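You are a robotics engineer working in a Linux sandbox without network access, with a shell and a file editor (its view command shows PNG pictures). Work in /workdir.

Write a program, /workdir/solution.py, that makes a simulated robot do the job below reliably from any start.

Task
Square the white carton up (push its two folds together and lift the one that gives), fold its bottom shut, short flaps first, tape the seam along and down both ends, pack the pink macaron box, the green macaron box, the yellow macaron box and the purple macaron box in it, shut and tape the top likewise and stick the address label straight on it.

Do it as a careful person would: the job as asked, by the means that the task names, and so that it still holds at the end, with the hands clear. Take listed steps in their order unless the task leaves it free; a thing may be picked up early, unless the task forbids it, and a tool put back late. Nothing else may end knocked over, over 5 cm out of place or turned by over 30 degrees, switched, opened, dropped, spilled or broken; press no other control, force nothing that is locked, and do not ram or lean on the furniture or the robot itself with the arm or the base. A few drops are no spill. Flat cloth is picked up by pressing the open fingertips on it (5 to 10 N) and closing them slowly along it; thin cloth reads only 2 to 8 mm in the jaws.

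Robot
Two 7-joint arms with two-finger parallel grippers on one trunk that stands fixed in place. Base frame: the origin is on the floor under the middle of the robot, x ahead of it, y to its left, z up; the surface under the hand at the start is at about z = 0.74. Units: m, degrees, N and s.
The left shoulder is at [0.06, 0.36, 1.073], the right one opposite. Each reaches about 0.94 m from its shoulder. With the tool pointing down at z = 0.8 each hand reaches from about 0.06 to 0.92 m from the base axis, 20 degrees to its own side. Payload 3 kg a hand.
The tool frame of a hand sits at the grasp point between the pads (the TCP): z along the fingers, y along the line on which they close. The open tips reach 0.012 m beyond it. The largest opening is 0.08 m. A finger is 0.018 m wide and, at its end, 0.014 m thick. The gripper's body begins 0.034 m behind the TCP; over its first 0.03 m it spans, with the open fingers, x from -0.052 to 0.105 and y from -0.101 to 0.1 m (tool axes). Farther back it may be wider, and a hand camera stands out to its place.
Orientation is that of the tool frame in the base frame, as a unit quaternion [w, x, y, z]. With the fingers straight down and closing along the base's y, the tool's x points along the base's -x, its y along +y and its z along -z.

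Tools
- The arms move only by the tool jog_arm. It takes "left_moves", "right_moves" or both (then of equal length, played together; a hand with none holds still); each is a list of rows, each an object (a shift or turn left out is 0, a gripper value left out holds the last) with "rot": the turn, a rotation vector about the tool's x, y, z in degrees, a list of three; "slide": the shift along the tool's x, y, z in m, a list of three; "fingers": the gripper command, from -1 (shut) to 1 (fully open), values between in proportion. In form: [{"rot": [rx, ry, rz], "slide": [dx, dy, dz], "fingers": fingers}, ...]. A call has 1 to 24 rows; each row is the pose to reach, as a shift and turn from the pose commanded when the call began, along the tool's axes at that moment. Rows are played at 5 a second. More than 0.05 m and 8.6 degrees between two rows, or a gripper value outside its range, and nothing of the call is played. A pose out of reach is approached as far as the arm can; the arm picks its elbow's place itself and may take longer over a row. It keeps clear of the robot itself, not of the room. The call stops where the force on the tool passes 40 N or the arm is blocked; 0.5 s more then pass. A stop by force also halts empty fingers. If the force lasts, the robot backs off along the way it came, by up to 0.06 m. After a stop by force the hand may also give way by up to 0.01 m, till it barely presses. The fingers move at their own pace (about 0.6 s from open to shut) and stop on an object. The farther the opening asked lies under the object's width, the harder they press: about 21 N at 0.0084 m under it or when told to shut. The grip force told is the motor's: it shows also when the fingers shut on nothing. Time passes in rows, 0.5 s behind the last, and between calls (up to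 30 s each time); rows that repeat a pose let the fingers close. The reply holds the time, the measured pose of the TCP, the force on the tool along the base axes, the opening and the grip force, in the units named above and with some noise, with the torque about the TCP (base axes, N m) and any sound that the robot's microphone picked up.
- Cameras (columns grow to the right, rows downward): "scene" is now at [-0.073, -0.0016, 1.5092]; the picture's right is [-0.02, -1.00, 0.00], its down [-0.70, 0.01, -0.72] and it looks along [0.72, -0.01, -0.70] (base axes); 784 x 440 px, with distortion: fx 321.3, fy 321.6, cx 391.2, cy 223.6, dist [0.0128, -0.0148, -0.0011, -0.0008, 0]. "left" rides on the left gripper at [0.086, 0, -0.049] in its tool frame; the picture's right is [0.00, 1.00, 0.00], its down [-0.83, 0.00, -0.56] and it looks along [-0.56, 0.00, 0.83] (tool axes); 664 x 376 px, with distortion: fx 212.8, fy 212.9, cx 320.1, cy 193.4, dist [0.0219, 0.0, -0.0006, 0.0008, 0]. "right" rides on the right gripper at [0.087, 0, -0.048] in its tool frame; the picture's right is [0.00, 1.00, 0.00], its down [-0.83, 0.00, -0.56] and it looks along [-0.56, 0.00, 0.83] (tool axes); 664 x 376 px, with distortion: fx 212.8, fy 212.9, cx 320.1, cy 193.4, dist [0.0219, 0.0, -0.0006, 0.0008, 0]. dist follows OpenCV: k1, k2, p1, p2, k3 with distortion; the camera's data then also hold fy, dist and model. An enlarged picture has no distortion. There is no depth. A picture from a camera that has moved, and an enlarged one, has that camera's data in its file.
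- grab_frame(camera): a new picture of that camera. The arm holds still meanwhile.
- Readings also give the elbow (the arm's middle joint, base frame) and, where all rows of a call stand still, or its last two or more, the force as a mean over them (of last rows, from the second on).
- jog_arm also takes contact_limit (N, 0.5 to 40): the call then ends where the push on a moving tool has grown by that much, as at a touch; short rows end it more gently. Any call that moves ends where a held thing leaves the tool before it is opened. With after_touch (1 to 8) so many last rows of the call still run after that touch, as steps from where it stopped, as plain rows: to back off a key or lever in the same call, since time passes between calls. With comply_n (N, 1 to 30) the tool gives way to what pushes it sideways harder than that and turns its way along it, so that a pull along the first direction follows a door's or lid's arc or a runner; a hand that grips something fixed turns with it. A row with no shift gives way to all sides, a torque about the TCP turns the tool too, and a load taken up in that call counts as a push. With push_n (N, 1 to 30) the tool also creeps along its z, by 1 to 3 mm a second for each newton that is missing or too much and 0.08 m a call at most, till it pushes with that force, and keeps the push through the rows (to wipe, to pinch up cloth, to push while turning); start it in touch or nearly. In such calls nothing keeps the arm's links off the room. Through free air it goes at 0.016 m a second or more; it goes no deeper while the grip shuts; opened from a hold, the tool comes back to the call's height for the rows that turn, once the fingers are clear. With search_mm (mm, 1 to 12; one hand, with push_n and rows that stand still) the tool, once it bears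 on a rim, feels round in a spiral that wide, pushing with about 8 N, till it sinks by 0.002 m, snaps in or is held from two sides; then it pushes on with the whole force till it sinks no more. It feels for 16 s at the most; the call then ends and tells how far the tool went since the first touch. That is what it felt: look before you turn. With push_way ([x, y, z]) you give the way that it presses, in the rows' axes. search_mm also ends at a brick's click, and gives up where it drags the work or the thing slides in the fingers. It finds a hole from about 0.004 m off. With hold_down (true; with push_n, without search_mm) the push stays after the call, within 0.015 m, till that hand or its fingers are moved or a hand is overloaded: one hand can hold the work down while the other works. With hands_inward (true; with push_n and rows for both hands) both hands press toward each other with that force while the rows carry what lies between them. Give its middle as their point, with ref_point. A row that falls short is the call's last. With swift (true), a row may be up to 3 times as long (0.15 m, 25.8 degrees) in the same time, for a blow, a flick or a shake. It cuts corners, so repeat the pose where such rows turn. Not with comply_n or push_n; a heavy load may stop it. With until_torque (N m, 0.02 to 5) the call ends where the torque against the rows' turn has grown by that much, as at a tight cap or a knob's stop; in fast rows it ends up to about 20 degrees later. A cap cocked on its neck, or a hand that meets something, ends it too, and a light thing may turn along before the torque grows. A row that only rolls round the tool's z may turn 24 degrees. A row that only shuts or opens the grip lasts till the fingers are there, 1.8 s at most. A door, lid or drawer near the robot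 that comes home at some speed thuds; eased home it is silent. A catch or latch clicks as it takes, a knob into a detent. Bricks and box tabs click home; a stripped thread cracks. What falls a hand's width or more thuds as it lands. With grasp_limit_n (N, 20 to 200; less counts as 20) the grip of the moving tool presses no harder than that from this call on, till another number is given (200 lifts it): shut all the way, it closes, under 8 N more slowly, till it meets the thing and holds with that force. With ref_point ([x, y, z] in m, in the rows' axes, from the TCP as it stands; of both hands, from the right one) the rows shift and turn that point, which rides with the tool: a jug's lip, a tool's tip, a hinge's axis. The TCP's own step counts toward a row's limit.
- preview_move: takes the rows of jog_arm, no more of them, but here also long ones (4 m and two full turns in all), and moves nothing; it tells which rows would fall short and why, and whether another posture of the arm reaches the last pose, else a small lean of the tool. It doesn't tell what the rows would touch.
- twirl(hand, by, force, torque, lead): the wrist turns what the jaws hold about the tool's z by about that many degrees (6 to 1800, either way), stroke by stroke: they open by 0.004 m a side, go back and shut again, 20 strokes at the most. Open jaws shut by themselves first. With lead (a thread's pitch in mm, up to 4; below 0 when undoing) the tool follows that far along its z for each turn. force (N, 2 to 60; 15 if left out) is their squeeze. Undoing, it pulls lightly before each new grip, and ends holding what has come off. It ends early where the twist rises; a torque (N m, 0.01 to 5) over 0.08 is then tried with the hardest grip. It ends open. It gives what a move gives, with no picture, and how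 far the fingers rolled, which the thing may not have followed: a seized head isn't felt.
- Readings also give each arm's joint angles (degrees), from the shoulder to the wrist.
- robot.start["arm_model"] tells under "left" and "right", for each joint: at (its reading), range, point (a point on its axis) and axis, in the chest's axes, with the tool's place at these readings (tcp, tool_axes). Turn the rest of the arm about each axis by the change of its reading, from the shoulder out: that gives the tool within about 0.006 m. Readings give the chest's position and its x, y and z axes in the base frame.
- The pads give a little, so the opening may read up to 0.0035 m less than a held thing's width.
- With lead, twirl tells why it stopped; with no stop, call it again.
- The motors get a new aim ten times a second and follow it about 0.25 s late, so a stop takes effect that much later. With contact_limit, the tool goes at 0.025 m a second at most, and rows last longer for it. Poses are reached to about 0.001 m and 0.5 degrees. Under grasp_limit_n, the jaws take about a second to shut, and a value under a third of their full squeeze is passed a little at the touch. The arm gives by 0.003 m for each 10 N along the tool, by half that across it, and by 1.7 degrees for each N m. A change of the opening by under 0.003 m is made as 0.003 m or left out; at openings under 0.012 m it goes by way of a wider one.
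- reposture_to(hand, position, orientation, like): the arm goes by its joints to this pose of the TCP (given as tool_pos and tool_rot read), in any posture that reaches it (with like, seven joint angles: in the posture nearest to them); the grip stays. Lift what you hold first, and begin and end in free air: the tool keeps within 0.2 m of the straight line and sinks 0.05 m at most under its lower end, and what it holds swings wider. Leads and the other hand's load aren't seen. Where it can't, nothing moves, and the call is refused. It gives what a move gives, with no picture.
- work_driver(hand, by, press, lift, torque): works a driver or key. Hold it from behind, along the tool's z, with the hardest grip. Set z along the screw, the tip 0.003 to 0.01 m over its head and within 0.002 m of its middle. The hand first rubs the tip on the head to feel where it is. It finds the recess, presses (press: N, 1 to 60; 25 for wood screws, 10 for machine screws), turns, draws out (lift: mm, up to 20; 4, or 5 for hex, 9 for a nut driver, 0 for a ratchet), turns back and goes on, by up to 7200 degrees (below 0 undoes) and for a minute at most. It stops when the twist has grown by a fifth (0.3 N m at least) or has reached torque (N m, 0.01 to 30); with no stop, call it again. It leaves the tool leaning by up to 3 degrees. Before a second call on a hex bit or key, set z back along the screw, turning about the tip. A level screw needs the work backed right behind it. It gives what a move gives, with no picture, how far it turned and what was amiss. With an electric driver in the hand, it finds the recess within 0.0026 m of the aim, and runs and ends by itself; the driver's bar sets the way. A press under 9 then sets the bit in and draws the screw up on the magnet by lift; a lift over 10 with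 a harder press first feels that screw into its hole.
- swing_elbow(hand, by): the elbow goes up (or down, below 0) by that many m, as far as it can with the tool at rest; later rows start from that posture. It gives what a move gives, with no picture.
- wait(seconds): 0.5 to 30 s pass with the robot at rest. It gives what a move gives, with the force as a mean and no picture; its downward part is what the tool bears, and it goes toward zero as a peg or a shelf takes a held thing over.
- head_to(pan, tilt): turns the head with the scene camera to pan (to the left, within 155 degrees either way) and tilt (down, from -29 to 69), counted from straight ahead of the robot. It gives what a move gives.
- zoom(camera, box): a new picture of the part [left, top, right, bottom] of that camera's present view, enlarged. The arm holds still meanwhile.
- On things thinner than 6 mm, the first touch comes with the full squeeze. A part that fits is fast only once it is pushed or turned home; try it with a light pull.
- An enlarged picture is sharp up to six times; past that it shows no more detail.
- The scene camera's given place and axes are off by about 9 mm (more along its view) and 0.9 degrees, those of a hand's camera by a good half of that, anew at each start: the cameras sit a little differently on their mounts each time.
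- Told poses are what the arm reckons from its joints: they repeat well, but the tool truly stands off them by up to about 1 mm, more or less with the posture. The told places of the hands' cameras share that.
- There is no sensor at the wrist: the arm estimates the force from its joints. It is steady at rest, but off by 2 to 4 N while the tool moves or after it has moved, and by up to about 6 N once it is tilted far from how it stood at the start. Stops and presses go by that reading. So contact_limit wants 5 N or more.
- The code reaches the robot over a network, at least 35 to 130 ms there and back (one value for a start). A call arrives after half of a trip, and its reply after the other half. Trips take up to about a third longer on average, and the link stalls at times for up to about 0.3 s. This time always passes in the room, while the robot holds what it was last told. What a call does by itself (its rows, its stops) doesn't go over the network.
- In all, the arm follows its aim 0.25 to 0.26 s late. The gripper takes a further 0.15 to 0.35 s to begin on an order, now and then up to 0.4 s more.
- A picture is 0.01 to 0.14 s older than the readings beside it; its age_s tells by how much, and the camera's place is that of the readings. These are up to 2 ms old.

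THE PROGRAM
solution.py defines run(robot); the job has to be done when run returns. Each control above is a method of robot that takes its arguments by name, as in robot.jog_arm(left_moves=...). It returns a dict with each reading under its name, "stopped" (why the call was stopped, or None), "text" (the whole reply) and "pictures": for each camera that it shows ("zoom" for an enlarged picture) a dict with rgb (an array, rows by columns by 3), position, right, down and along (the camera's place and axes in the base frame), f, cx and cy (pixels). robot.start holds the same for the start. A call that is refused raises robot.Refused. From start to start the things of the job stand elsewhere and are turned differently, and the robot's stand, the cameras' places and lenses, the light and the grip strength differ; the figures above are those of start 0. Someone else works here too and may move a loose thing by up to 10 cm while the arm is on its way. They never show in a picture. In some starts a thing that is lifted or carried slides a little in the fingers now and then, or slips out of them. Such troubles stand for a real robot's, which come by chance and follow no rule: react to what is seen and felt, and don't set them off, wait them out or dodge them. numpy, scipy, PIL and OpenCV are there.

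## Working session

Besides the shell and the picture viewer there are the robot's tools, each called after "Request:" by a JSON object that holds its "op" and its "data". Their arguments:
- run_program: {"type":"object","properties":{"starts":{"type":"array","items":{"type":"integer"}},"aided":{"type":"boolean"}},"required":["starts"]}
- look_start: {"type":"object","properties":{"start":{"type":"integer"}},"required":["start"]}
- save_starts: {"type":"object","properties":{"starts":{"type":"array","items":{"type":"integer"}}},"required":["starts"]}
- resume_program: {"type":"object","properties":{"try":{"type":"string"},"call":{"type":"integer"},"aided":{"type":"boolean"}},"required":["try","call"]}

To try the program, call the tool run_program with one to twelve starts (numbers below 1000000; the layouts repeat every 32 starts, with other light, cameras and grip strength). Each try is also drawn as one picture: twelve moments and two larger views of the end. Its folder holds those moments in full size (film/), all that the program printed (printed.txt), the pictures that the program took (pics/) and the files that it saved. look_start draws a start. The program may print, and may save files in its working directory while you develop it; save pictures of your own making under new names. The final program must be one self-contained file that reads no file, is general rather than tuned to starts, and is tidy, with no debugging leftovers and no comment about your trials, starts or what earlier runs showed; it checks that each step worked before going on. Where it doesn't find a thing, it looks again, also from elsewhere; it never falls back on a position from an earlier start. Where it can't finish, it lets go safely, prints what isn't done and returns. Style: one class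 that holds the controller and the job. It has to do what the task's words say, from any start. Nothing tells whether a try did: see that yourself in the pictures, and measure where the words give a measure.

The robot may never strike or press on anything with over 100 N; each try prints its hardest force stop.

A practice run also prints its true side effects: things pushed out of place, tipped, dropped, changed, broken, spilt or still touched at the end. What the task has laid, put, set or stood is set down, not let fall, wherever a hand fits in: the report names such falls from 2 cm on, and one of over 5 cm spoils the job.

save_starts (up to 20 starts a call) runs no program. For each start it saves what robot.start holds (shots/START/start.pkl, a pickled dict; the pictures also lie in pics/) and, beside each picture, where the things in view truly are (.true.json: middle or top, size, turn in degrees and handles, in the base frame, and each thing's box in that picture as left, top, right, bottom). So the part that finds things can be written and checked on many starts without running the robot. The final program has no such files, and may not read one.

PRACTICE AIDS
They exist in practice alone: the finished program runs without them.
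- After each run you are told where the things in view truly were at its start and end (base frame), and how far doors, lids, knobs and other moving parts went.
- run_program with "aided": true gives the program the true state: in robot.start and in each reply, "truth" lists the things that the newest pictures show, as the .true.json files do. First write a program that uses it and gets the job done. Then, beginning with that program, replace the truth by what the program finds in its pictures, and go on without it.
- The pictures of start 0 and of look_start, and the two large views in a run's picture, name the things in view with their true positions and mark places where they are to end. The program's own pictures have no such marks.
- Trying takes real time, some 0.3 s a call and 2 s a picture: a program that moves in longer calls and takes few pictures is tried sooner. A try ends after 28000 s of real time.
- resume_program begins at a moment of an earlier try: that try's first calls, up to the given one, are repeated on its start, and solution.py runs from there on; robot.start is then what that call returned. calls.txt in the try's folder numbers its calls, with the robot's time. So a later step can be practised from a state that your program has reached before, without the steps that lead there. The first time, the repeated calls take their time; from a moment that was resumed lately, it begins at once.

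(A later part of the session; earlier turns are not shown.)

```bash
cd /workdir/dev; cat dbg.py; cat mk.py; cat tl.sh; cat vw.py; ls /tmp/p.py; cat /tmp/p.py; ls ../runs/039_start0 ../runs/039_start0/views | head -80
```

```text
# ======================================================================= development only
import inspect, os, pickle, time, traceback
np.set_printoptions(precision=4, suppress=True, linewidth=200)
T0 = time.time()
EDGES = [.476, .424, .38, .48, .476, .472, .428, .428, .424, .38, .432, .432, .38, .48, .384, .432]
BACKS = [.976, .896, .804, .944, .892, .98, .9, .916, .92, .844, .82, .896, .852, .944, .84, .876]
NAMES = dict({b: b + ' macaron box' for b in BOXES}, gun='red tape gun', label='address label')
def log(*a):
    with open('log.txt', 'a') as f: f.write(' '.join(str(x) for x in a) + '\n')
def start_no(): return int(re.search(r'_start(\d+)', os.getcwd()).group(1))
def block(c, half, z0, z1):
    return np.array([c + vec(i * half[0], j * half[1], z) for i in (-1, 1) for j in (-1, 1) for z in (z0, z1)])
SIDES = [-.59, -.54, -.59, -.59, -.54, -.59, -.59, -.64, -.69, -.69, -.54, -.69, -.59, -.57, -.64, -.585]
class Logged(Packer):
    def __init__(s, robot):
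        s.n = 0; s.truth = {}; s.fresh = {}; s.np = 0; s.stage = ''
        s.note(robot.start)
        if RESUME:
            robot.start.setdefault('pictures', {})
            s.set_up_cameras = lambda: None
        super().__init__(robot)
        if RESUME:
            s.__dict__.update(pickle.loads(RESUME[start_no()]))
            log('resumed at', s.stage, s.n)
    def note(s, rep):
        if rep.get('truth'): s.fresh = {t['name']: t for t in rep['truth']}; s.truth.update(s.fresh)
    def where(s):
        st = [f'{f.function}:{f.lineno}' for f in inspect.stack(0)[2:9] if f.function not in ('move', 'move_one', 'move_both', 'call', 'set_fingers', 'run', 'go', 'picture', '<listcomp>', 'views_of')]
        return '<'.join(st[:2])
    def call(s, control, **k):
        s.n += 1
        rep = super().call(control, **k); s.note(rep)
        if control not in ('zoom', 'grab_frame'):
            open('full.txt', 'a').write('#%d %s\n%s\n' % (s.n, s.where(), rep['text']))
            hands = [h for h in HANDS if h + '_moves' in k or k.get('hand') == h] or HANDS
            out = ['#%d t%.0f %s %s' % (s.n, s.readings['time'], s.where(), '' if control == 'jog_arm' else control)]
            for h in HANDS:
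                F = s.force(h)
                if h in hands: out.append('%s%s F%s o%.0f' % (h[0].upper(), np.round(s.measured(h)[0] * 1000).astype(int), np.round(F).astype(int), s.opening(h) * 1000))
                elif np.linalg.norm(F) > 6: out.append('%s F%s' % (h[0], np.round(F).astype(int)))
            if s.held and s.held['colour'] == 'red': out.append('T%s' % np.round(s.readings['right_torque'], 1)); out.append(s.gun_truth())
            out += re.findall(r'heard:.*', rep['text'])
            if rep['stopped']: out.append('STOP ' + rep['stopped'][:110]); open('stops.txt', 'a').write('#%d %s\n' % (s.n, rep['text']))
            for b in BOXES:
                t = s.fresh.get(NAMES[b])
                for h in HANDS:
                    if t and .03 < s.opening(h) < .06 and np.linalg.norm(t['centre'] - s.measured(h)[0]) < .06: out.append('%s%s t%.0f' % (b, np.round(s.measured(h)[1].T @ (t['centre'] - s.measured(h)[0]) * 1000).astype(int), t['tilt']))
            log(re.sub(r'\[ +', '[', re.sub(' +', ' ', ' '.join(out))), '|', s.ct())
        return rep
    def gun_truth(s):
        t = s.fresh.get('red tape gun')
        if not t: return ''
        p, M = s.measured(RIGHT)
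        return 'g%.0f gun%s t%s' % (s.readings['right_gripper_force'], np.round((M.T @ (vec(*t['centre']) - p) - s.held['pose'][0]) * 1000).astype(int), t.get('tilt'))
    def ct(s):
        out = []
        for n, t in s.fresh.items():
            if n == 'white carton inside': out.append('in%s y%.0f' % (np.round(vec(*t.get('top', t.get('centre'))) * 1000).astype(int), t['yaw']))
            elif n.startswith('white carton ') and abs(t['now']) > 2.5: out.append(''.join(w[0] for w in n.split()[2:]) + '%.0f' % t['now'])
        return ' '.join(sorted(out))
    def picture(s, camera, points=None):
        v = super().picture(camera, points); s.np += 1
        os.makedirs('views', exist_ok=True)
        d = dict(v, tones=None, corrections=dict(s.corrections), held=s.held, rgb=cv2.imencode('.png', v['rgb'])[1], truth=dict(s.truth), fresh=dict(s.fresh), where=s.where(), stage=s.stage, n=s.n, tag=getattr(s, 'tag', ''),
                 hands={h: (*s.measured(h), s.opening(h)) for h in HANDS}, guess=(s.centre, s.yaw, s.rim), mounts=s.mounts, things=dict(s.things))
        pickle.dump(d, open('views/%03d_%s.pkl' % (s.n, camera), 'wb'))
        return v
    KEEP = 'n truth things table_edge table_back table_side centre yaw rim held corrections mounts stage unpacked'.split()
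    def save(s, name):
        s.stage = name
        pickle.dump({k: getattr(s, k) for k in s.KEEP if hasattr(s, k)}, open('state_%s.pkl' % name, 'wb'))
        log('=== stage', name, 'after call', s.n, 't=%.0f wall=%.0f' % (s.readings['time'], time.time() - T0))
    def steps(s):
        def wrapped(i, f):
            def go():
                s.save(str(i))
                try: f()
                except Exception: log(traceback.format_exc()[-700:]); raise
                if i == LAST: s.save(str(i + 1))
            return go
        first = int(s.stage) if s.stage else 0
        return [(n, wrapped(i, f)) for i, (n, f) in enumerate(super().steps())][first:LAST + 1]
    def true_thing(s, name):
        T = s.truth
        if name == 'flat':
            i = T['white carton inside']; a = heading(i['yaw'])
            if 'white carton' in s.fresh: c = vec(*T['white carton']['centre']) + a * .08
            else: c = vec(*i['top']) + np.cross(Z, a) * .05 + a * .08
            return c * [1, 1, 0], wrap(i['yaw'] + 90, 180)
        t = T[NAMES[name]]
        return vec(*t['centre']) * [1, 1, 0], wrap(t['yaw'] + 90, 180) if name == 'label' else t['yaw']
    def true_carton(s):
        T = s.fresh; i = T['white carton inside']; a = heading(i['yaw']); p = vec(*i['top']) * [1, 1, 0]
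        th = [T[k]['now'] if 'back' not in k else 180 - T[k]['now'] for k in ('white carton left wall', 'white carton right wall', 'white carton back wall') if k in T]
        th = th[0] if th else 90
        m = np.cross(Z, a) * (1 if s.rim == RIM_BOTTOM_UP else -1)
        if 'white carton' in T: m = np.cross(Z, a) * np.sign(np.cross(Z, a) @ (p - T['white carton']['centre']))
        return p + .08 * (a * cos(th) + m * (sin(th) - 1)), wrap(i['yaw'] - 20, 180) + 20, th
    def err(s, name):
        try:
            if name != 'flat' and NAMES[name] not in s.fresh: return 'no truth'
            c, y = s.true_thing(name); e = s.things[name]
            return 'err %s %.0f' % (np.round((e[0] - c)[:2] * 1000).astype(int), wrap(e[1] - y, 180))
        except KeyError: return 'no truth'
    def locate(s, *a, **k):
        r = super().locate(*a, **k); s.shares = getattr(s, 'shares', [])[-3:] + [r]; return r
    def sight(s, name, cameras, least):
        s.tag = 'sight ' + name; old = s.things[name]; ok = super().sight(name, cameras, least)
        log('  sight', name, cameras, ok, '%.2f' % s.shares[-1][1], 'moved', np.round((s.things[name][0] - old[0])[:2] * 1000).astype(int), s.err(name)); return ok
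    def scan_table(s, names):
        s.tag = 'scan'; N = list(names); super().scan_table(names); s.fresh = dict(s.truth)
        log('  scan', ' | '.join('%s %s %.0f %s' % (n, np.round(s.things[n][0][:2], 3), s.things[n][1], s.err(n)) for n in N), 'edge', s.table_edge, s.table_back, s.table_side)
    def calibrate(s):
        s.tag = 'calib'; ok = super().calibrate()
        log('  calib', ok, (np.array(list(s.corrections.values())) * ([1000] * 3 + [1] * 3)).round(1).tolist()); return ok
    def find_carton(s, short, long):
        s.tag = 'carton %d %d' % (short, long); old = s.centre, s.yaw; ok = super().find_carton(short, long)
        st, sh = max(s.shares[-2:], key=lambda f: f[1])
        try: c, yaw, th = s.true_carton(); e = 'err %s %.1f' % (np.round((st[:2] - c[:2]) * 1000).astype(int), wrap(st[2] - yaw, 180))
        except KeyError: e = ''
        log('  carton', ok, '%.2f' % sh, np.round(st[3:]).astype(int), 'moved', np.round((s.centre - old[0])[:2] * 1000).astype(int), round(s.yaw - old[1]), e)
        return ok
    def seen_in_fingers(s):
        s.tag = 'held ' + s.held['colour']; st, sh = super().seen_in_fingers()
        log('  held', np.round(st[[2, 4]] * [1000, 1], 1), '%.2f' % sh); return st, sh
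    def colour_share(s, views, colour, points):
        r = super().colour_share(views, colour, points); log('  share', colour, '%.3f' % r); return r
    def views_of(s, centre, reach, *a):
        if reach == (0.1, 0.1): s.tag = 'label in hand'
        return super().views_of(centre, reach, *a)
    def find_stripe(s, views, place):
        r = super().find_stripe(views, place); st, sh = s.shares[-1]; t = s.fresh.get('address label')
        log('  stripe', r, '%.2f' % sh, np.round((st[:2] - place[:2]) * 1000), t and (t['centre'], wrap(t['yaw'] + 90 - s.yaw, 180), t['tilt'])); return r
def run(robot):
    CLASS(robot).run()
#!/usr/bin/env python3
"""mk.py final | mk.py CLASS [last=N] [from=TRY:STAGE] [see=file] [extra=file]"""
import sys,glob,re,py_compile
a=dict(x.split('=') for x in sys.argv[2:]); D='/workdir/dev/'
src=''.join(open(D+f).read() for f in ('head.py','geo.py','ctl.py','see.py','find.py','job.py'))
if sys.argv[1]!='final':
    res={}
    if 'from' in a:
        t,st=a['from'].split(':')
        for f in sorted(glob.glob(f'/workdir/runs/{t}_start*/state_{st}.pkl')):
            import pickle; res[int(re.search(r'_start(\d+)',f).group(1))]=open(f,'rb').read(); print(f,'call',pickle.load(open(f,'rb'))['n'])
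    src+=open(D+'dbg.py').read()+(open(D+a['extra']).read() if 'extra' in a else '')+f'\nRESUME={res!r}\nLAST={a.get("last",7)}\nCLASS={sys.argv[1]}\n'
open('/workdir/solution.py','w').write(src); py_compile.compile('/workdir/solution.py',doraise=True)
#!/bin/bash
# tl.sh run stage from to : compact taping log
awk "/=== stage $2/{f=1} /=== stage $(($2+1))|Traceback/{f=0} f" /workdir/runs/$1/log.txt | sed -E 's/ \| .*in\[/ in[/; s/\] y[0-9-]+.*/]/; s/ \| .*//; s/roll_tape:[0-9]+<//; s/<tape_seam:[0-9]*//; s/<<module>:[0-9]+//; s/ o22//; s/ t[0-9]+ / /; s/:[0-9]+//g; s/heard://; s/ g[0-9]+ / /; s/ l F/ l/' | cut -c1-150 | sed -n "$3,$4p"
#!/usr/bin/env python3
"""vw.py cols width glob... -> pics/m.png montage of views"""
import sys,glob,pickle,cv2,numpy as np,os
def load(f):
    d=pickle.load(open(f,'rb')); d['rgb']=cv2.imdecode(d['rgb'],1); d['file']=f; return d
def montage(ims,cols,w,labels=None,out='/workdir/pics/m.png'):
    h=int(w*.62); M=np.zeros((h*((len(ims)+cols-1)//cols),w*cols,3),np.uint8)
    for k,im in enumerate(ims):
        s=min(w/im.shape[1],h/im.shape[0]); im=cv2.resize(im,None,fx=s,fy=s,interpolation=cv2.INTER_AREA)[:h,:w].copy()
        if labels: cv2.putText(im,labels[k],(3,12),0,.4,(255,255,0),1)
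        M[k//cols*h:k//cols*h+im.shape[0],k%cols*w:k%cols*w+im.shape[1]]=im
    cv2.imwrite(out,M[...,::-1])
if __name__=='__main__':
    fs=[f for g in sys.argv[3:] for f in sorted(glob.glob('/workdir/runs/'+g.replace(':','/views/')+'*.pkl'))]
    V=[load(f) for f in fs]
    montage([v['rgb'] for v in V],int(sys.argv[1]),int(sys.argv[2]),[v['file'].split('/')[-3][4:]+' '+os.path.basename(v['file'])[:-4]+' '+v['tag'] for v in V])
    print([(os.path.basename(v['file'])[:-4],v['rgb'].shape[:2]) for v in V][:12])
/tmp/p.py
import re
def sub(f,a,b,n=1):
    s=open(f).read(); assert s.count(a)==n,(f,a,s.count(a)); open(f,'w').write(s.replace(a,b))
../runs/039_start0:
calls.txt
film
film.png
full.txt
log.txt
pics
printed.txt
solution.py
state_0.pkl
state_1.pkl
state_2.pkl
stops.txt
views

../runs/039_start0/views:
005_scene.pkl
006_scene.pkl
007_left.pkl
008_right.pkl
010_left.pkl
011_right.pkl
013_left.pkl
014_right.pkl
016_left.pkl
017_right.pkl
019_scene.pkl
020_scene.pkl
021_scene.pkl
022_scene.pkl
023_scene.pkl
025_left.pkl
026_right.pkl
029_scene.pkl
030_left.pkl
031_right.pkl
038_scene.pkl
039_scene.pkl
041_scene.pkl
042_left.pkl
043_right.pkl
057_scene.pkl
058_left.pkl
059_right.pkl
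079_scene.pkl
080_left.pkl
081_right.pkl
095_scene.pkl
096_left.pkl
097_right.pkl
101_right.pkl
105_right.pkl
111_right.pkl
113_right.pkl
```

```bash
cd /workdir/runs; for s in 0 39 34 14; do echo "=== $s"; tail -25 039_start$s/log.txt | cut -c1-260; echo; cat 039_start$s/stops.txt | cut -c1-600 | tail -12; done
```

```text
=== 0
#121 t221 roll_tape:1030<feel_for_carton:1039 l F[-1 1 12] R[874 -63 965] F[0 3 -5] o22 T[0.8 -0.2 -0.3] g21 gun[1 1 1] t91 | bbf90 bw92 fbf90 in[592  -1 926] y168 lbf90 lw88
#122 t222 roll_tape:1030<feel_for_carton:1039 l F[0 1 11] R[873 -63 964] F[0 3 -4] o22 T[0.8 -0.2 -0.2] g21 gun[1 1 1] t91 | bbf90 bw92 fbf90 in[592  -1 926] y168 lbf90 lw88
#123 t223 roll_tape:1030<feel_for_carton:1039 l F[0 1 11] R[872 -63 964] F[1 4 -4] o22 T[0.8 -0.2 -0.2] g21 gun[0 1 1] t91 | bbf90 bw92 fbf90 in[592  -1 926] y168 lbf90 lw88
#124 t224 roll_tape:1030<feel_for_carton:1039 l F[-1 1 11] R[871 -62 965] F[3 3 -4] o22 T[0.7 -0.3 -0.1] g21 gun[1 1 1] t91 | bbf90 bw92 fbf90 in[592  -1 926] y168 lbf90 lw88
#125 t224 roll_tape:1030<feel_for_carton:1039 l F[-2 2 11] R[870 -63 964] F[5 3 -4] o22 T[0.6 -0.5 -0.2] g21 gun[0 1 1] t91 heard: rip | bbf90 bw92 fbf90 in[591  -1 926] y168 lbf90 lw88
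#126 t225 roll_tape:1030<feel_for_carton:1039 l F[-3 2 12] R[869 -63 966] F[7 3 -4] o22 T[0.6 -0.6 -0.5] g21 gun[1 1 1] t91 | bbf90 bw92 fbf90 in[591  -1 926] y168 lbf90 lw88
#127 t228 roll_tape:1030<tape_stretch:1060 l F[-3 2 12] R[869 -63 1010] F[3 2 -5] o22 T[0.7 -0.5 -0.3] g21 gun[1 1 0] t91 heard: rip | bbf90 bw92 fbf90 in[591  -1 926] y168 lbf90 lw88
#128 t233 roll_tape:1030<round_corner:1085 l F[1 1 10] R[796 -47 1109] F[0 3 -4] o22 T[0.8 0. -0.3] g21 gun[0 1 1] t92 | bbf90 bw92 fbf90 in[592  -1 926] y168 lbf90 lw88
#129 t236 roll_tape:1030<round_corner:1085 l F[-1 3 6] R[755 -38 1125] F[0 4 0] o0 T[0.9 0.1 -0.1] g16 gun[-246 196 -69] t90 heard: snap, thud STOP stopped in row 7 (right hand): the held thing left the tool; the commanded pose is now the measured one | bbf88 
^^^^^^^^^^^^^^^^^^^^^^^^^^^^
  File "solution.py", line 1030, in roll_tape
    self.move_one(RIGHT, *(self.roller_at(*place) for place in way), speed=speed, spin=20)
    ~~~~~~~~~~~~~^^^^^^^^^^^^^^^^^^^^^^^^^^^^^^^^^^^^^^^^^^^^^^^^^^^^^^^^^^^^^^^^^^^^^^^^^
  File "solution.py", line 330, in move_one
    return self.move(**{hand: way}, **options)
           ~~~~~~~~~^^^^^^^^^^^^^^^^^^^^^^^^^^
  File "solution.py", line 325, in move
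    self.require(may_stop, trouble)
    ~~~~~~~~~~~~^^^^^^^^^^^^^^^^^^^
  File "solution.py", line 280, in require
    raise RuntimeError(trouble)
RuntimeError: stopped in row 7 (right hand): the held thing left the tool; the commanded pose is now the measured one

#130 t239 park:355<let_go:1431 L[541 280 1127] F[0 2 1] o80 R[755 -38 1125] F[0 3 0] o0 | bbf53 bw92 fbf53 in[591  -1 926] y168 lbf89 lw88
#131 t243 take_posture:363<park:359 reposture_to R[540 -280 1130] F[1 0 0] o0 | bbf53 bw92 fbf53 in[591  -1 926] y168 lbf89 lw88

right_contact_force: [-0.3, 3.5, 0.2]
right_torque: [0.87, 0.08, -0.07]
right_opening: 0.0
right_gripper_force: 15.9
right_joint angles: [-2.5, 34.8, 18.6, 93.2, 110.5, 74.5, 50.0]
right_elbow: [0.3049, -0.344, 1.2878]
right joints allow a turn about the tool's z of: [70.0, -260.0]
chest position: [-0.0, -0.0, 1.073]
chest axes: [[1.0, 0.0, 0.0], [0.0, 1.0, 0.0], [0.0, 0.0, 1.0]]
head pan, tilt: [-0.1, 47.1]
heard: snap, thud
stopped in row 7 (right hand): the held thing left the tool; the commanded pose is now the measured one
=== 39
#378 t679 roll_tape:1030<cut_tape:1121 l F[0 -1 14] R[304 58 934] F[2 -1 -9] o23 T[0.6 0.8 0.2] g23 gun[1 -1 -2] t91 heard: snap, rip | bbf90 btf90 bw92 fbf90 ftf90 in[550  12 748] y-12 lbf90 ltf90 lw88
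#379 t681 tape_seam:1107<<module>:74 l F[0 -1 15] R[357 46 1072] F[2 1 -8] o22 T[0.7 0.7 0.3] g23 gun[1 1 -2] t92 heard: snap | bbf90 btf90 bw92 fbf90 ftf90 in[550  12 748] y-12 lbf90 ltf90 lw88
#380 t683 put_gun_back:1005<tape_seam:1108 l F[0 0 15] R[558 -118 1111] F[2 1 -10] o22 T[0.7 0.3 0. ] g23 gun[1 1 -1] t92 | bbf90 btf90 bw92 fbf90 ftf90 in[550  12 748] y-12 lbf90 ltf90 lw88
#381 t689 put_down:685<put_gun_back:1006 l F[0 -1 15] R[609 -288 1030] F[0 2 -4] o22 T[-0.2 0.4 0. ] g23 gun[1 1 -1] t7 | bbf90 btf90 bw92 fbf90 ftf90 in[550  12 748] y-12 lbf90 ltf90 lw88
#382 t692 put_down:685<put_gun_back:1006 l F[0 -1 14] R[612 -297 866] F[0 1 -4] o22 T[-0.1 0.3 0. ] g23 gun[0 1 0] t2 | bbf90 btf90 bw92 fbf90 ftf90 in[550  12 748] y-12 lbf90 ltf90 lw88
  held [-1.9  3.2] 0.91
#384 t694 put_down:688<put_gun_back:1006 R[612 -297 818] F[2 1 1] o0 T[-0.2 0.3 0.1] g18 gun[-25 -30 39] t0 STOP stopped in row 6 (right hand): the held thing left the tool; the commanded pose is now the measured one | btf90 bw92 fbf90 ftf90 in[550  12 748] y-
], 0.25)
    ~~~~~~~~~~~~~^^^^^^^^^^^^^^^^^^^^^^^^^^
  File "solution.py", line 688, in put_down
    self.move_one(hand, self.holding(centre + Z * 0.035, own_axes), speed=0.05)
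    ~~~~~~~~~~~~~^^^^^^^^^^^^^^^^^^^^^^^^^^^^^^^^^^^^^^^^^^^^^^^^^^^^^^^^^^^^^^
  File "solution.py", line 330, in move_one
    return self.move(**{hand: way}, **options)
           ~~~~~~~~~^^^^^^^^^^^^^^^^^^^^^^^^^^
  File "solution.py", line 325, in move
    self.require(may_stop, trouble)
    ~~~~~~~~~~~~^^^^^^^^^^^^^^^^^^^
  File "solution.py", line 280, in require
    raise RuntimeError(trouble)
RuntimeError: stopped in row 6 (right hand): the held thing left the tool; the commanded pose is now the measured one

#385 t698 park:355<let_go:1431 L[540 280 1129] F[-1 1 0] o80 R[541 -280 1129] F[0 1 -2] o80 | btf90 bw92 ftf90 in[550  12 748] y-12 ltf90 lw88 rw88
#386 t699 take_posture:363<park:359 reposture_to L[540 280 1131] F[0 2 1] o80 | btf90 bw92 ftf90 in[550  12 748] y-12 ltf90 lw88 rw88
#387 t700 take_posture:363<park:359 reposture_to R[540 -280 1130] F[1 0 0] o80 | btf90 bw92 ftf90 in[550  12 748] y-12 ltf90 lw88 rw88

right_tool_rot: [-0.117, 0.047, 0.992, 0.007]
right_contact_force: [2.4, 1.3, 0.9]
right_torque: [-0.15, 0.31, 0.07]
right_opening: 0.0
right_gripper_force: 18.2
right_joint angles: [0.8, 29.8, 5.3, 115.3, 0.1, 48.1, 11.0]
right_elbow: [0.288, -0.3491, 1.306]
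right joints allow a turn about the tool's z of: [140.0, -250.0]
chest position: [0.0001, 0.0001, 1.073]
chest axes: [[1.0, 0.0, 0.0], [0.0, 1.0, 0.0], [0.0, 0.0, 1.0]]
head pan, tilt: [0.1, 46.9]
stopped in row 6 (right hand): the held thing left the tool; the commanded pose is now the measured one
=== 34
#283 t513 take_box:1229<carry_box:1241 R[658 -453 813] F[-1 0 0] o65 | btf-48 bw92 fbf90 ftf-48 in[483  33 748] y-14 ltf-57 lw88
#284 t515 take_box:1230<carry_box:1241 R[657 -454 783] F[-1 0 0] o65 | btf-48 bw92 fbf90 ftf-48 in[483  33 748] y-14 ltf-57 lw88
#285 t517 take_hold:633<take_box:1231 R[657 -454 783] F[-1 0 0] o46 purple[3 0 22] t0 | btf-48 bw92 fbf90 ftf-48 in[483  33 748] y-14 ltf-57 lw88
  held [2.4 0.3] 0.98
#287 t518 take_box:1232<carry_box:1241 R[657 -454 813] F[0 -1 -2] o46 purple[3 0 21] t0 | btf-48 bw92 fbf90 ftf-48 in[483  33 748] y-14 ltf-57 lw88
#288 t520 lower_into_carton:1329<<lambda>:1344 R[658 -454 1009] F[-1 0 -3] o46 purple[3 0 22] t0 | btf-48 fbf90 ftf-48 in[483  33 748] y-14 ltf-57 lw88
#289 t521 lower_into_carton:1331<<lambda>:1344 R[572 -230 1009] F[-1 0 0] o34 heard: thud STOP stopped in row 6 (right hand): the held thing left the tool; the commanded pose is now the measured one | bbf90 btf-48 bw92 fbf90 ftf-48 in[483  33 748] y-14 ltf-57 
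hand: self.lower_into_carton(hand, slot, roll))
                                      ~~~~~~~~~~~~~~~~~~~~~~^^^^^^^^^^^^^^^^^^
  File "solution.py", line 1331, in lower_into_carton
    self.move_one(hand, inside(0.21))
    ~~~~~~~~~~~~~^^^^^^^^^^^^^^^^^^^^
  File "solution.py", line 330, in move_one
    return self.move(**{hand: way}, **options)
           ~~~~~~~~~^^^^^^^^^^^^^^^^^^^^^^^^^^
  File "solution.py", line 325, in move
    self.require(may_stop, trouble)
    ~~~~~~~~~~~~^^^^^^^^^^^^^^^^^^^
  File "solution.py", line 280, in require
    raise RuntimeError(trouble)
RuntimeError: stopped in row 6 (right hand): the held thing left the tool; the commanded pose is now the measured one

#290 t525 let_go:1428<<module>:74 R[552 -230 1130] F[-1 1 0] o0 | btf-48 bw92 fbf90 ftf-48 in[483  33 748] y-14 ltf-57 lw88
#291 t526 let_go:1429<<module>:74 R[590 -280 1170] F[-1 1 -1] o0 | btf-48 fbf90 ftf-48 in[483  33 748] y-14 ltf-57 lw88
#292 t531 put_down:685<let_go:1430 R[658 -454 873] F[-1 -1 0] o0 | btf-48 fbf90 ftf-48 in[483  33 748] y-14 ltf-57 lw88

right_contact_force: [-1.2, 0.0, -0.3]
right_torque: [0.37, -0.1, 0.15]
right_opening: 0.0342
right_gripper_force: 0.1
right_joint angles: [19.7, 5.9, -2.1, 119.2, -11.7, 65.2, -73.1]
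right_elbow: [0.1692, -0.324, 1.3791]
right joints allow a turn about the tool's z of: [190.0, -130.0]
chest position: [0.0001, -0.0001, 1.0731]
chest axes: [[1.0, 0.0001, 0.0], [-0.0001, 1.0, 0.0001], [0.0, -0.0001, 1.0]]
head pan, tilt: [0.1, 47.1]
heard: thud
stopped in row 6 (right hand): the held thing left the tool; the commanded pose is now the measured one
=== 14
  share tape 0.963
=== stage 7 after call 395 t=727 wall=1800
#396 t734 take_label:1371<stick_label:1393 L[600 300 989] F[1 -3 -1] o50 | btf90 fbf90 ftf90 in[501  38 748] y-12 ltf90 lw88 rtf90 rw88
  sight label ['scene', 'right'] True 0.99 moved [3 0] err [2 2] -0
#399 t737 take_label:1375<stick_label:1393 L[616 300 833] F[2 -2 0] o50 | btf90 fbf90 ftf90 in[501  38 748] y-12 lbf90 ltf90 lw88 rtf90 rw88
#400 t739 take_label:1376<stick_label:1393 L[655 301 833] F[2 -2 0] o50 | bbf90 btf90 fbf90 ftf90 in[501  38 748] y-12 lbf90 ltf90 rtf90 rw88
#401 t742 take_label:1377<stick_label:1393 L[656 301 836] F[2 -2 4] o0 | bbf90 btf90 fbf90 ftf90 in[501  38 748] y-12 lbf90 ltf90 rtf90 rw88
#402 t745 take_label:1378<stick_label:1393 L[588 301 937] F[1 -2 1] o0 | btf90 fbf90 ftf90 in[501  38 748] y-12 lbf90 ltf90 lw88 rtf90 rw88
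#403 t746 take_label:1379<stick_label:1393 L[588 301 997] F[3 -3 -1] o0 | btf90 fbf90 ftf90 in[501  38 748] y-12 ltf90 lw88 rtf90 rw88
  sight label ['scene', 'right'] False 0.22 moved [0 0] err [84  1] -0
#406 t749 stick_label:1395<<module>:74 L[482 166 999] F[1 -3 1] o0 | btf90 bw92 fbf90 ftf90 in[501  38 748] y-12 lbf90 ltf90 lw88 rtf90 rw88
  stripe None 0.30 [-1. -1.] ([0.528, 0.156, 0.972], np.float64(0.032929364952892115), 31)
Traceback (most recent call last):
  File "solution.py", line 1533, in go
    try: f()
         ~^^
  File "solution.py", line 1397, in stick_label
    self.require(twist is not None, 'the label is not in the fingers')
    ~~~~~~~~~~~~^^^^^^^^^^^^^^^^^^^^^^^^^^^^^^^^^^^^^^^^^^^^^^^^^^^^^^
  File "solution.py", line 280, in require
    raise RuntimeError(trouble)
RuntimeError: the label is not in the fingers

#409 t751 park:355<let_go:1431 L[482 166 999] F[1 -3 1] o0 R[544 -281 1130] F[2 0 0] o80 | btf90 bw92 fbf90 ftf90 in[501  38 748] y-12 lbf90 ltf90 lw88 rtf90 rw88
#410 t756 take_posture:363<park:359 reposture_to L[541 280 1130] F[2 0 1] o0 | btf90 bw92 ftf90 in[501  38 748] y-12 ltf90 lw88 rtf90 rw88

right_tool_rot: [-0.121, -0.011, 0.993, -0.002]
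right_contact_force: [2.4, 1.5, -2.4]
right_torque: [-0.19, 0.57, 0.09]
right_opening: 0.022
right_gripper_force: 41.6
right_joint angles: [6.4, 32.2, -1.8, 120.0, 2.7, 41.7, 1.2]
right_elbow: [0.297, -0.3359, 1.297]
right joints allow a turn about the tool's z of: [150.0, -250.0]
chest position: [-0.0002, -0.0001, 1.0728]
chest axes: [[1.0, 0.0, 0.0], [0.0, 1.0, 0.0], [0.0, 0.0, 1.0]]
head pan, tilt: [-0.1, 46.9]
stopped in row 1 (right hand): the force on the tool changed by as much as was asked; the commanded pose now lies on the row's line, as far along as the tool got
```

View /workdir/runs/039_start0/film.png

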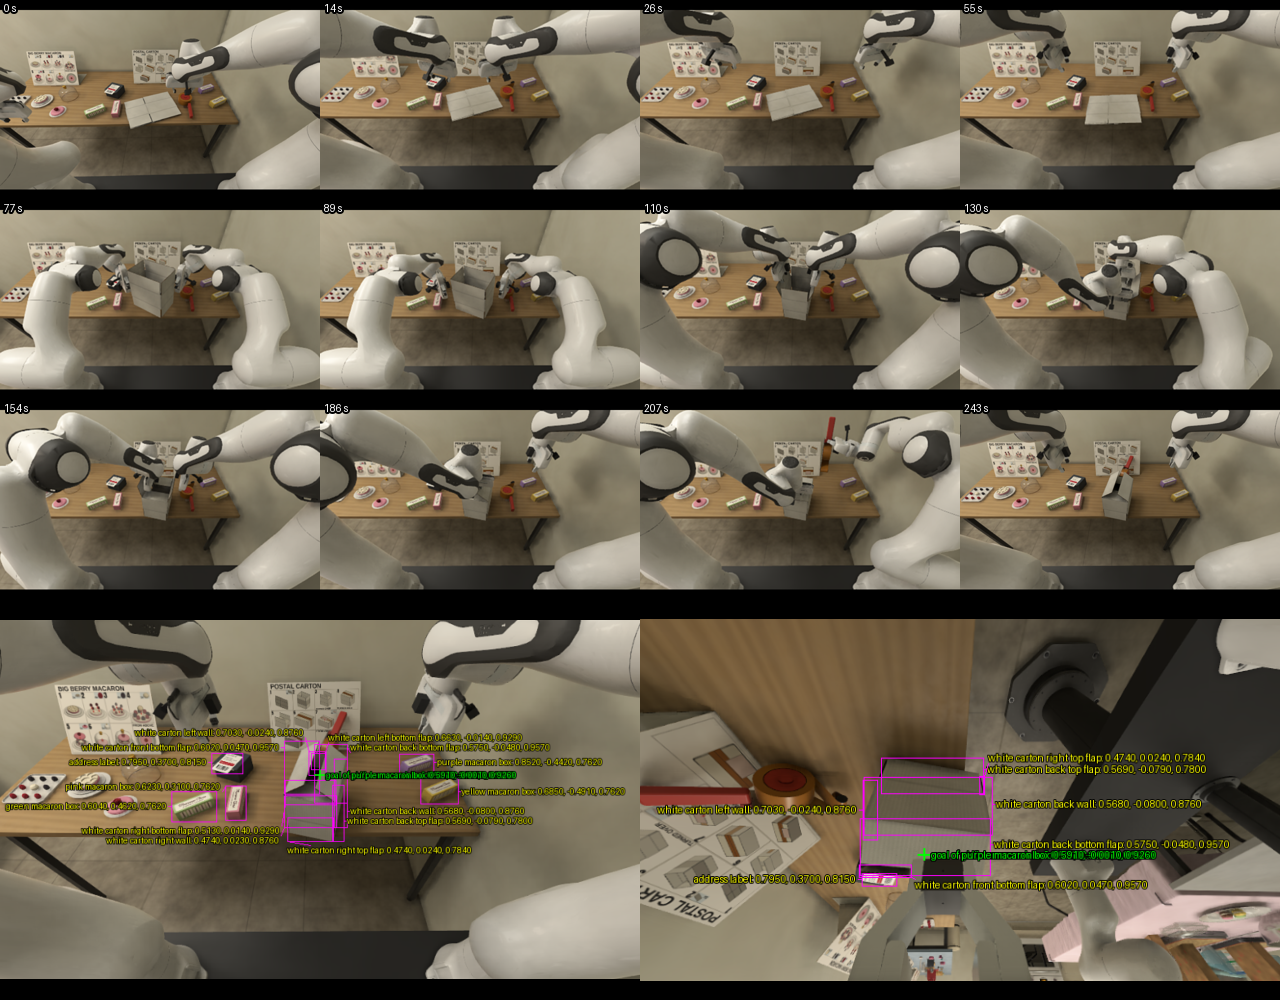

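```bash
cd /workdir/runs; ls 039_start0/film 039_start0/pics | head -40; cat 039_start0/printed.txt; grep -l "left the tool" */stops.txt
```

```text
039_start0/film:
00_0s.png
01_14s.png
02_26s.png
03_55s.png
04_77s.png
05_89s.png
06_110s.png
07_130s.png
08_154s.png
09_186s.png
10_207s.png
11_243s.png

039_start0/pics:
000_left.json
000_left.png
000_right.json
000_right.png
000_scene.json
000_scene.png
005_scene.json
005_scene.png
006_zoom.json
006_zoom.png
007_zoom.json
007_zoom.png
008_zoom.json
008_zoom.png
009_zoom.json
009_zoom.png
011_zoom.json
011_zoom.png
012_zoom.json
012_zoom.png
015_zoom.json
015_zoom.png
016_zoom.json
016_zoom.png
018_zoom.json
Stopped because stopped in row 7 (right hand): the held thing left the tool; the commanded pose is now the measured one. Not done: tape the bottom; turn the carton upright; pack the boxes; fold the top shut; tape the top; stick the label on
026_start10/stops.txt
033_start0/stops.txt
036_start34/stops.txt
037_start0/stops.txt
037_start39/stops.txt
038_start0/stops.txt
039_start0/stops.txt
039_start14/stops.txt
039_start34/stops.txt
039_start39/stops.txt
039_start45/stops.txt
```

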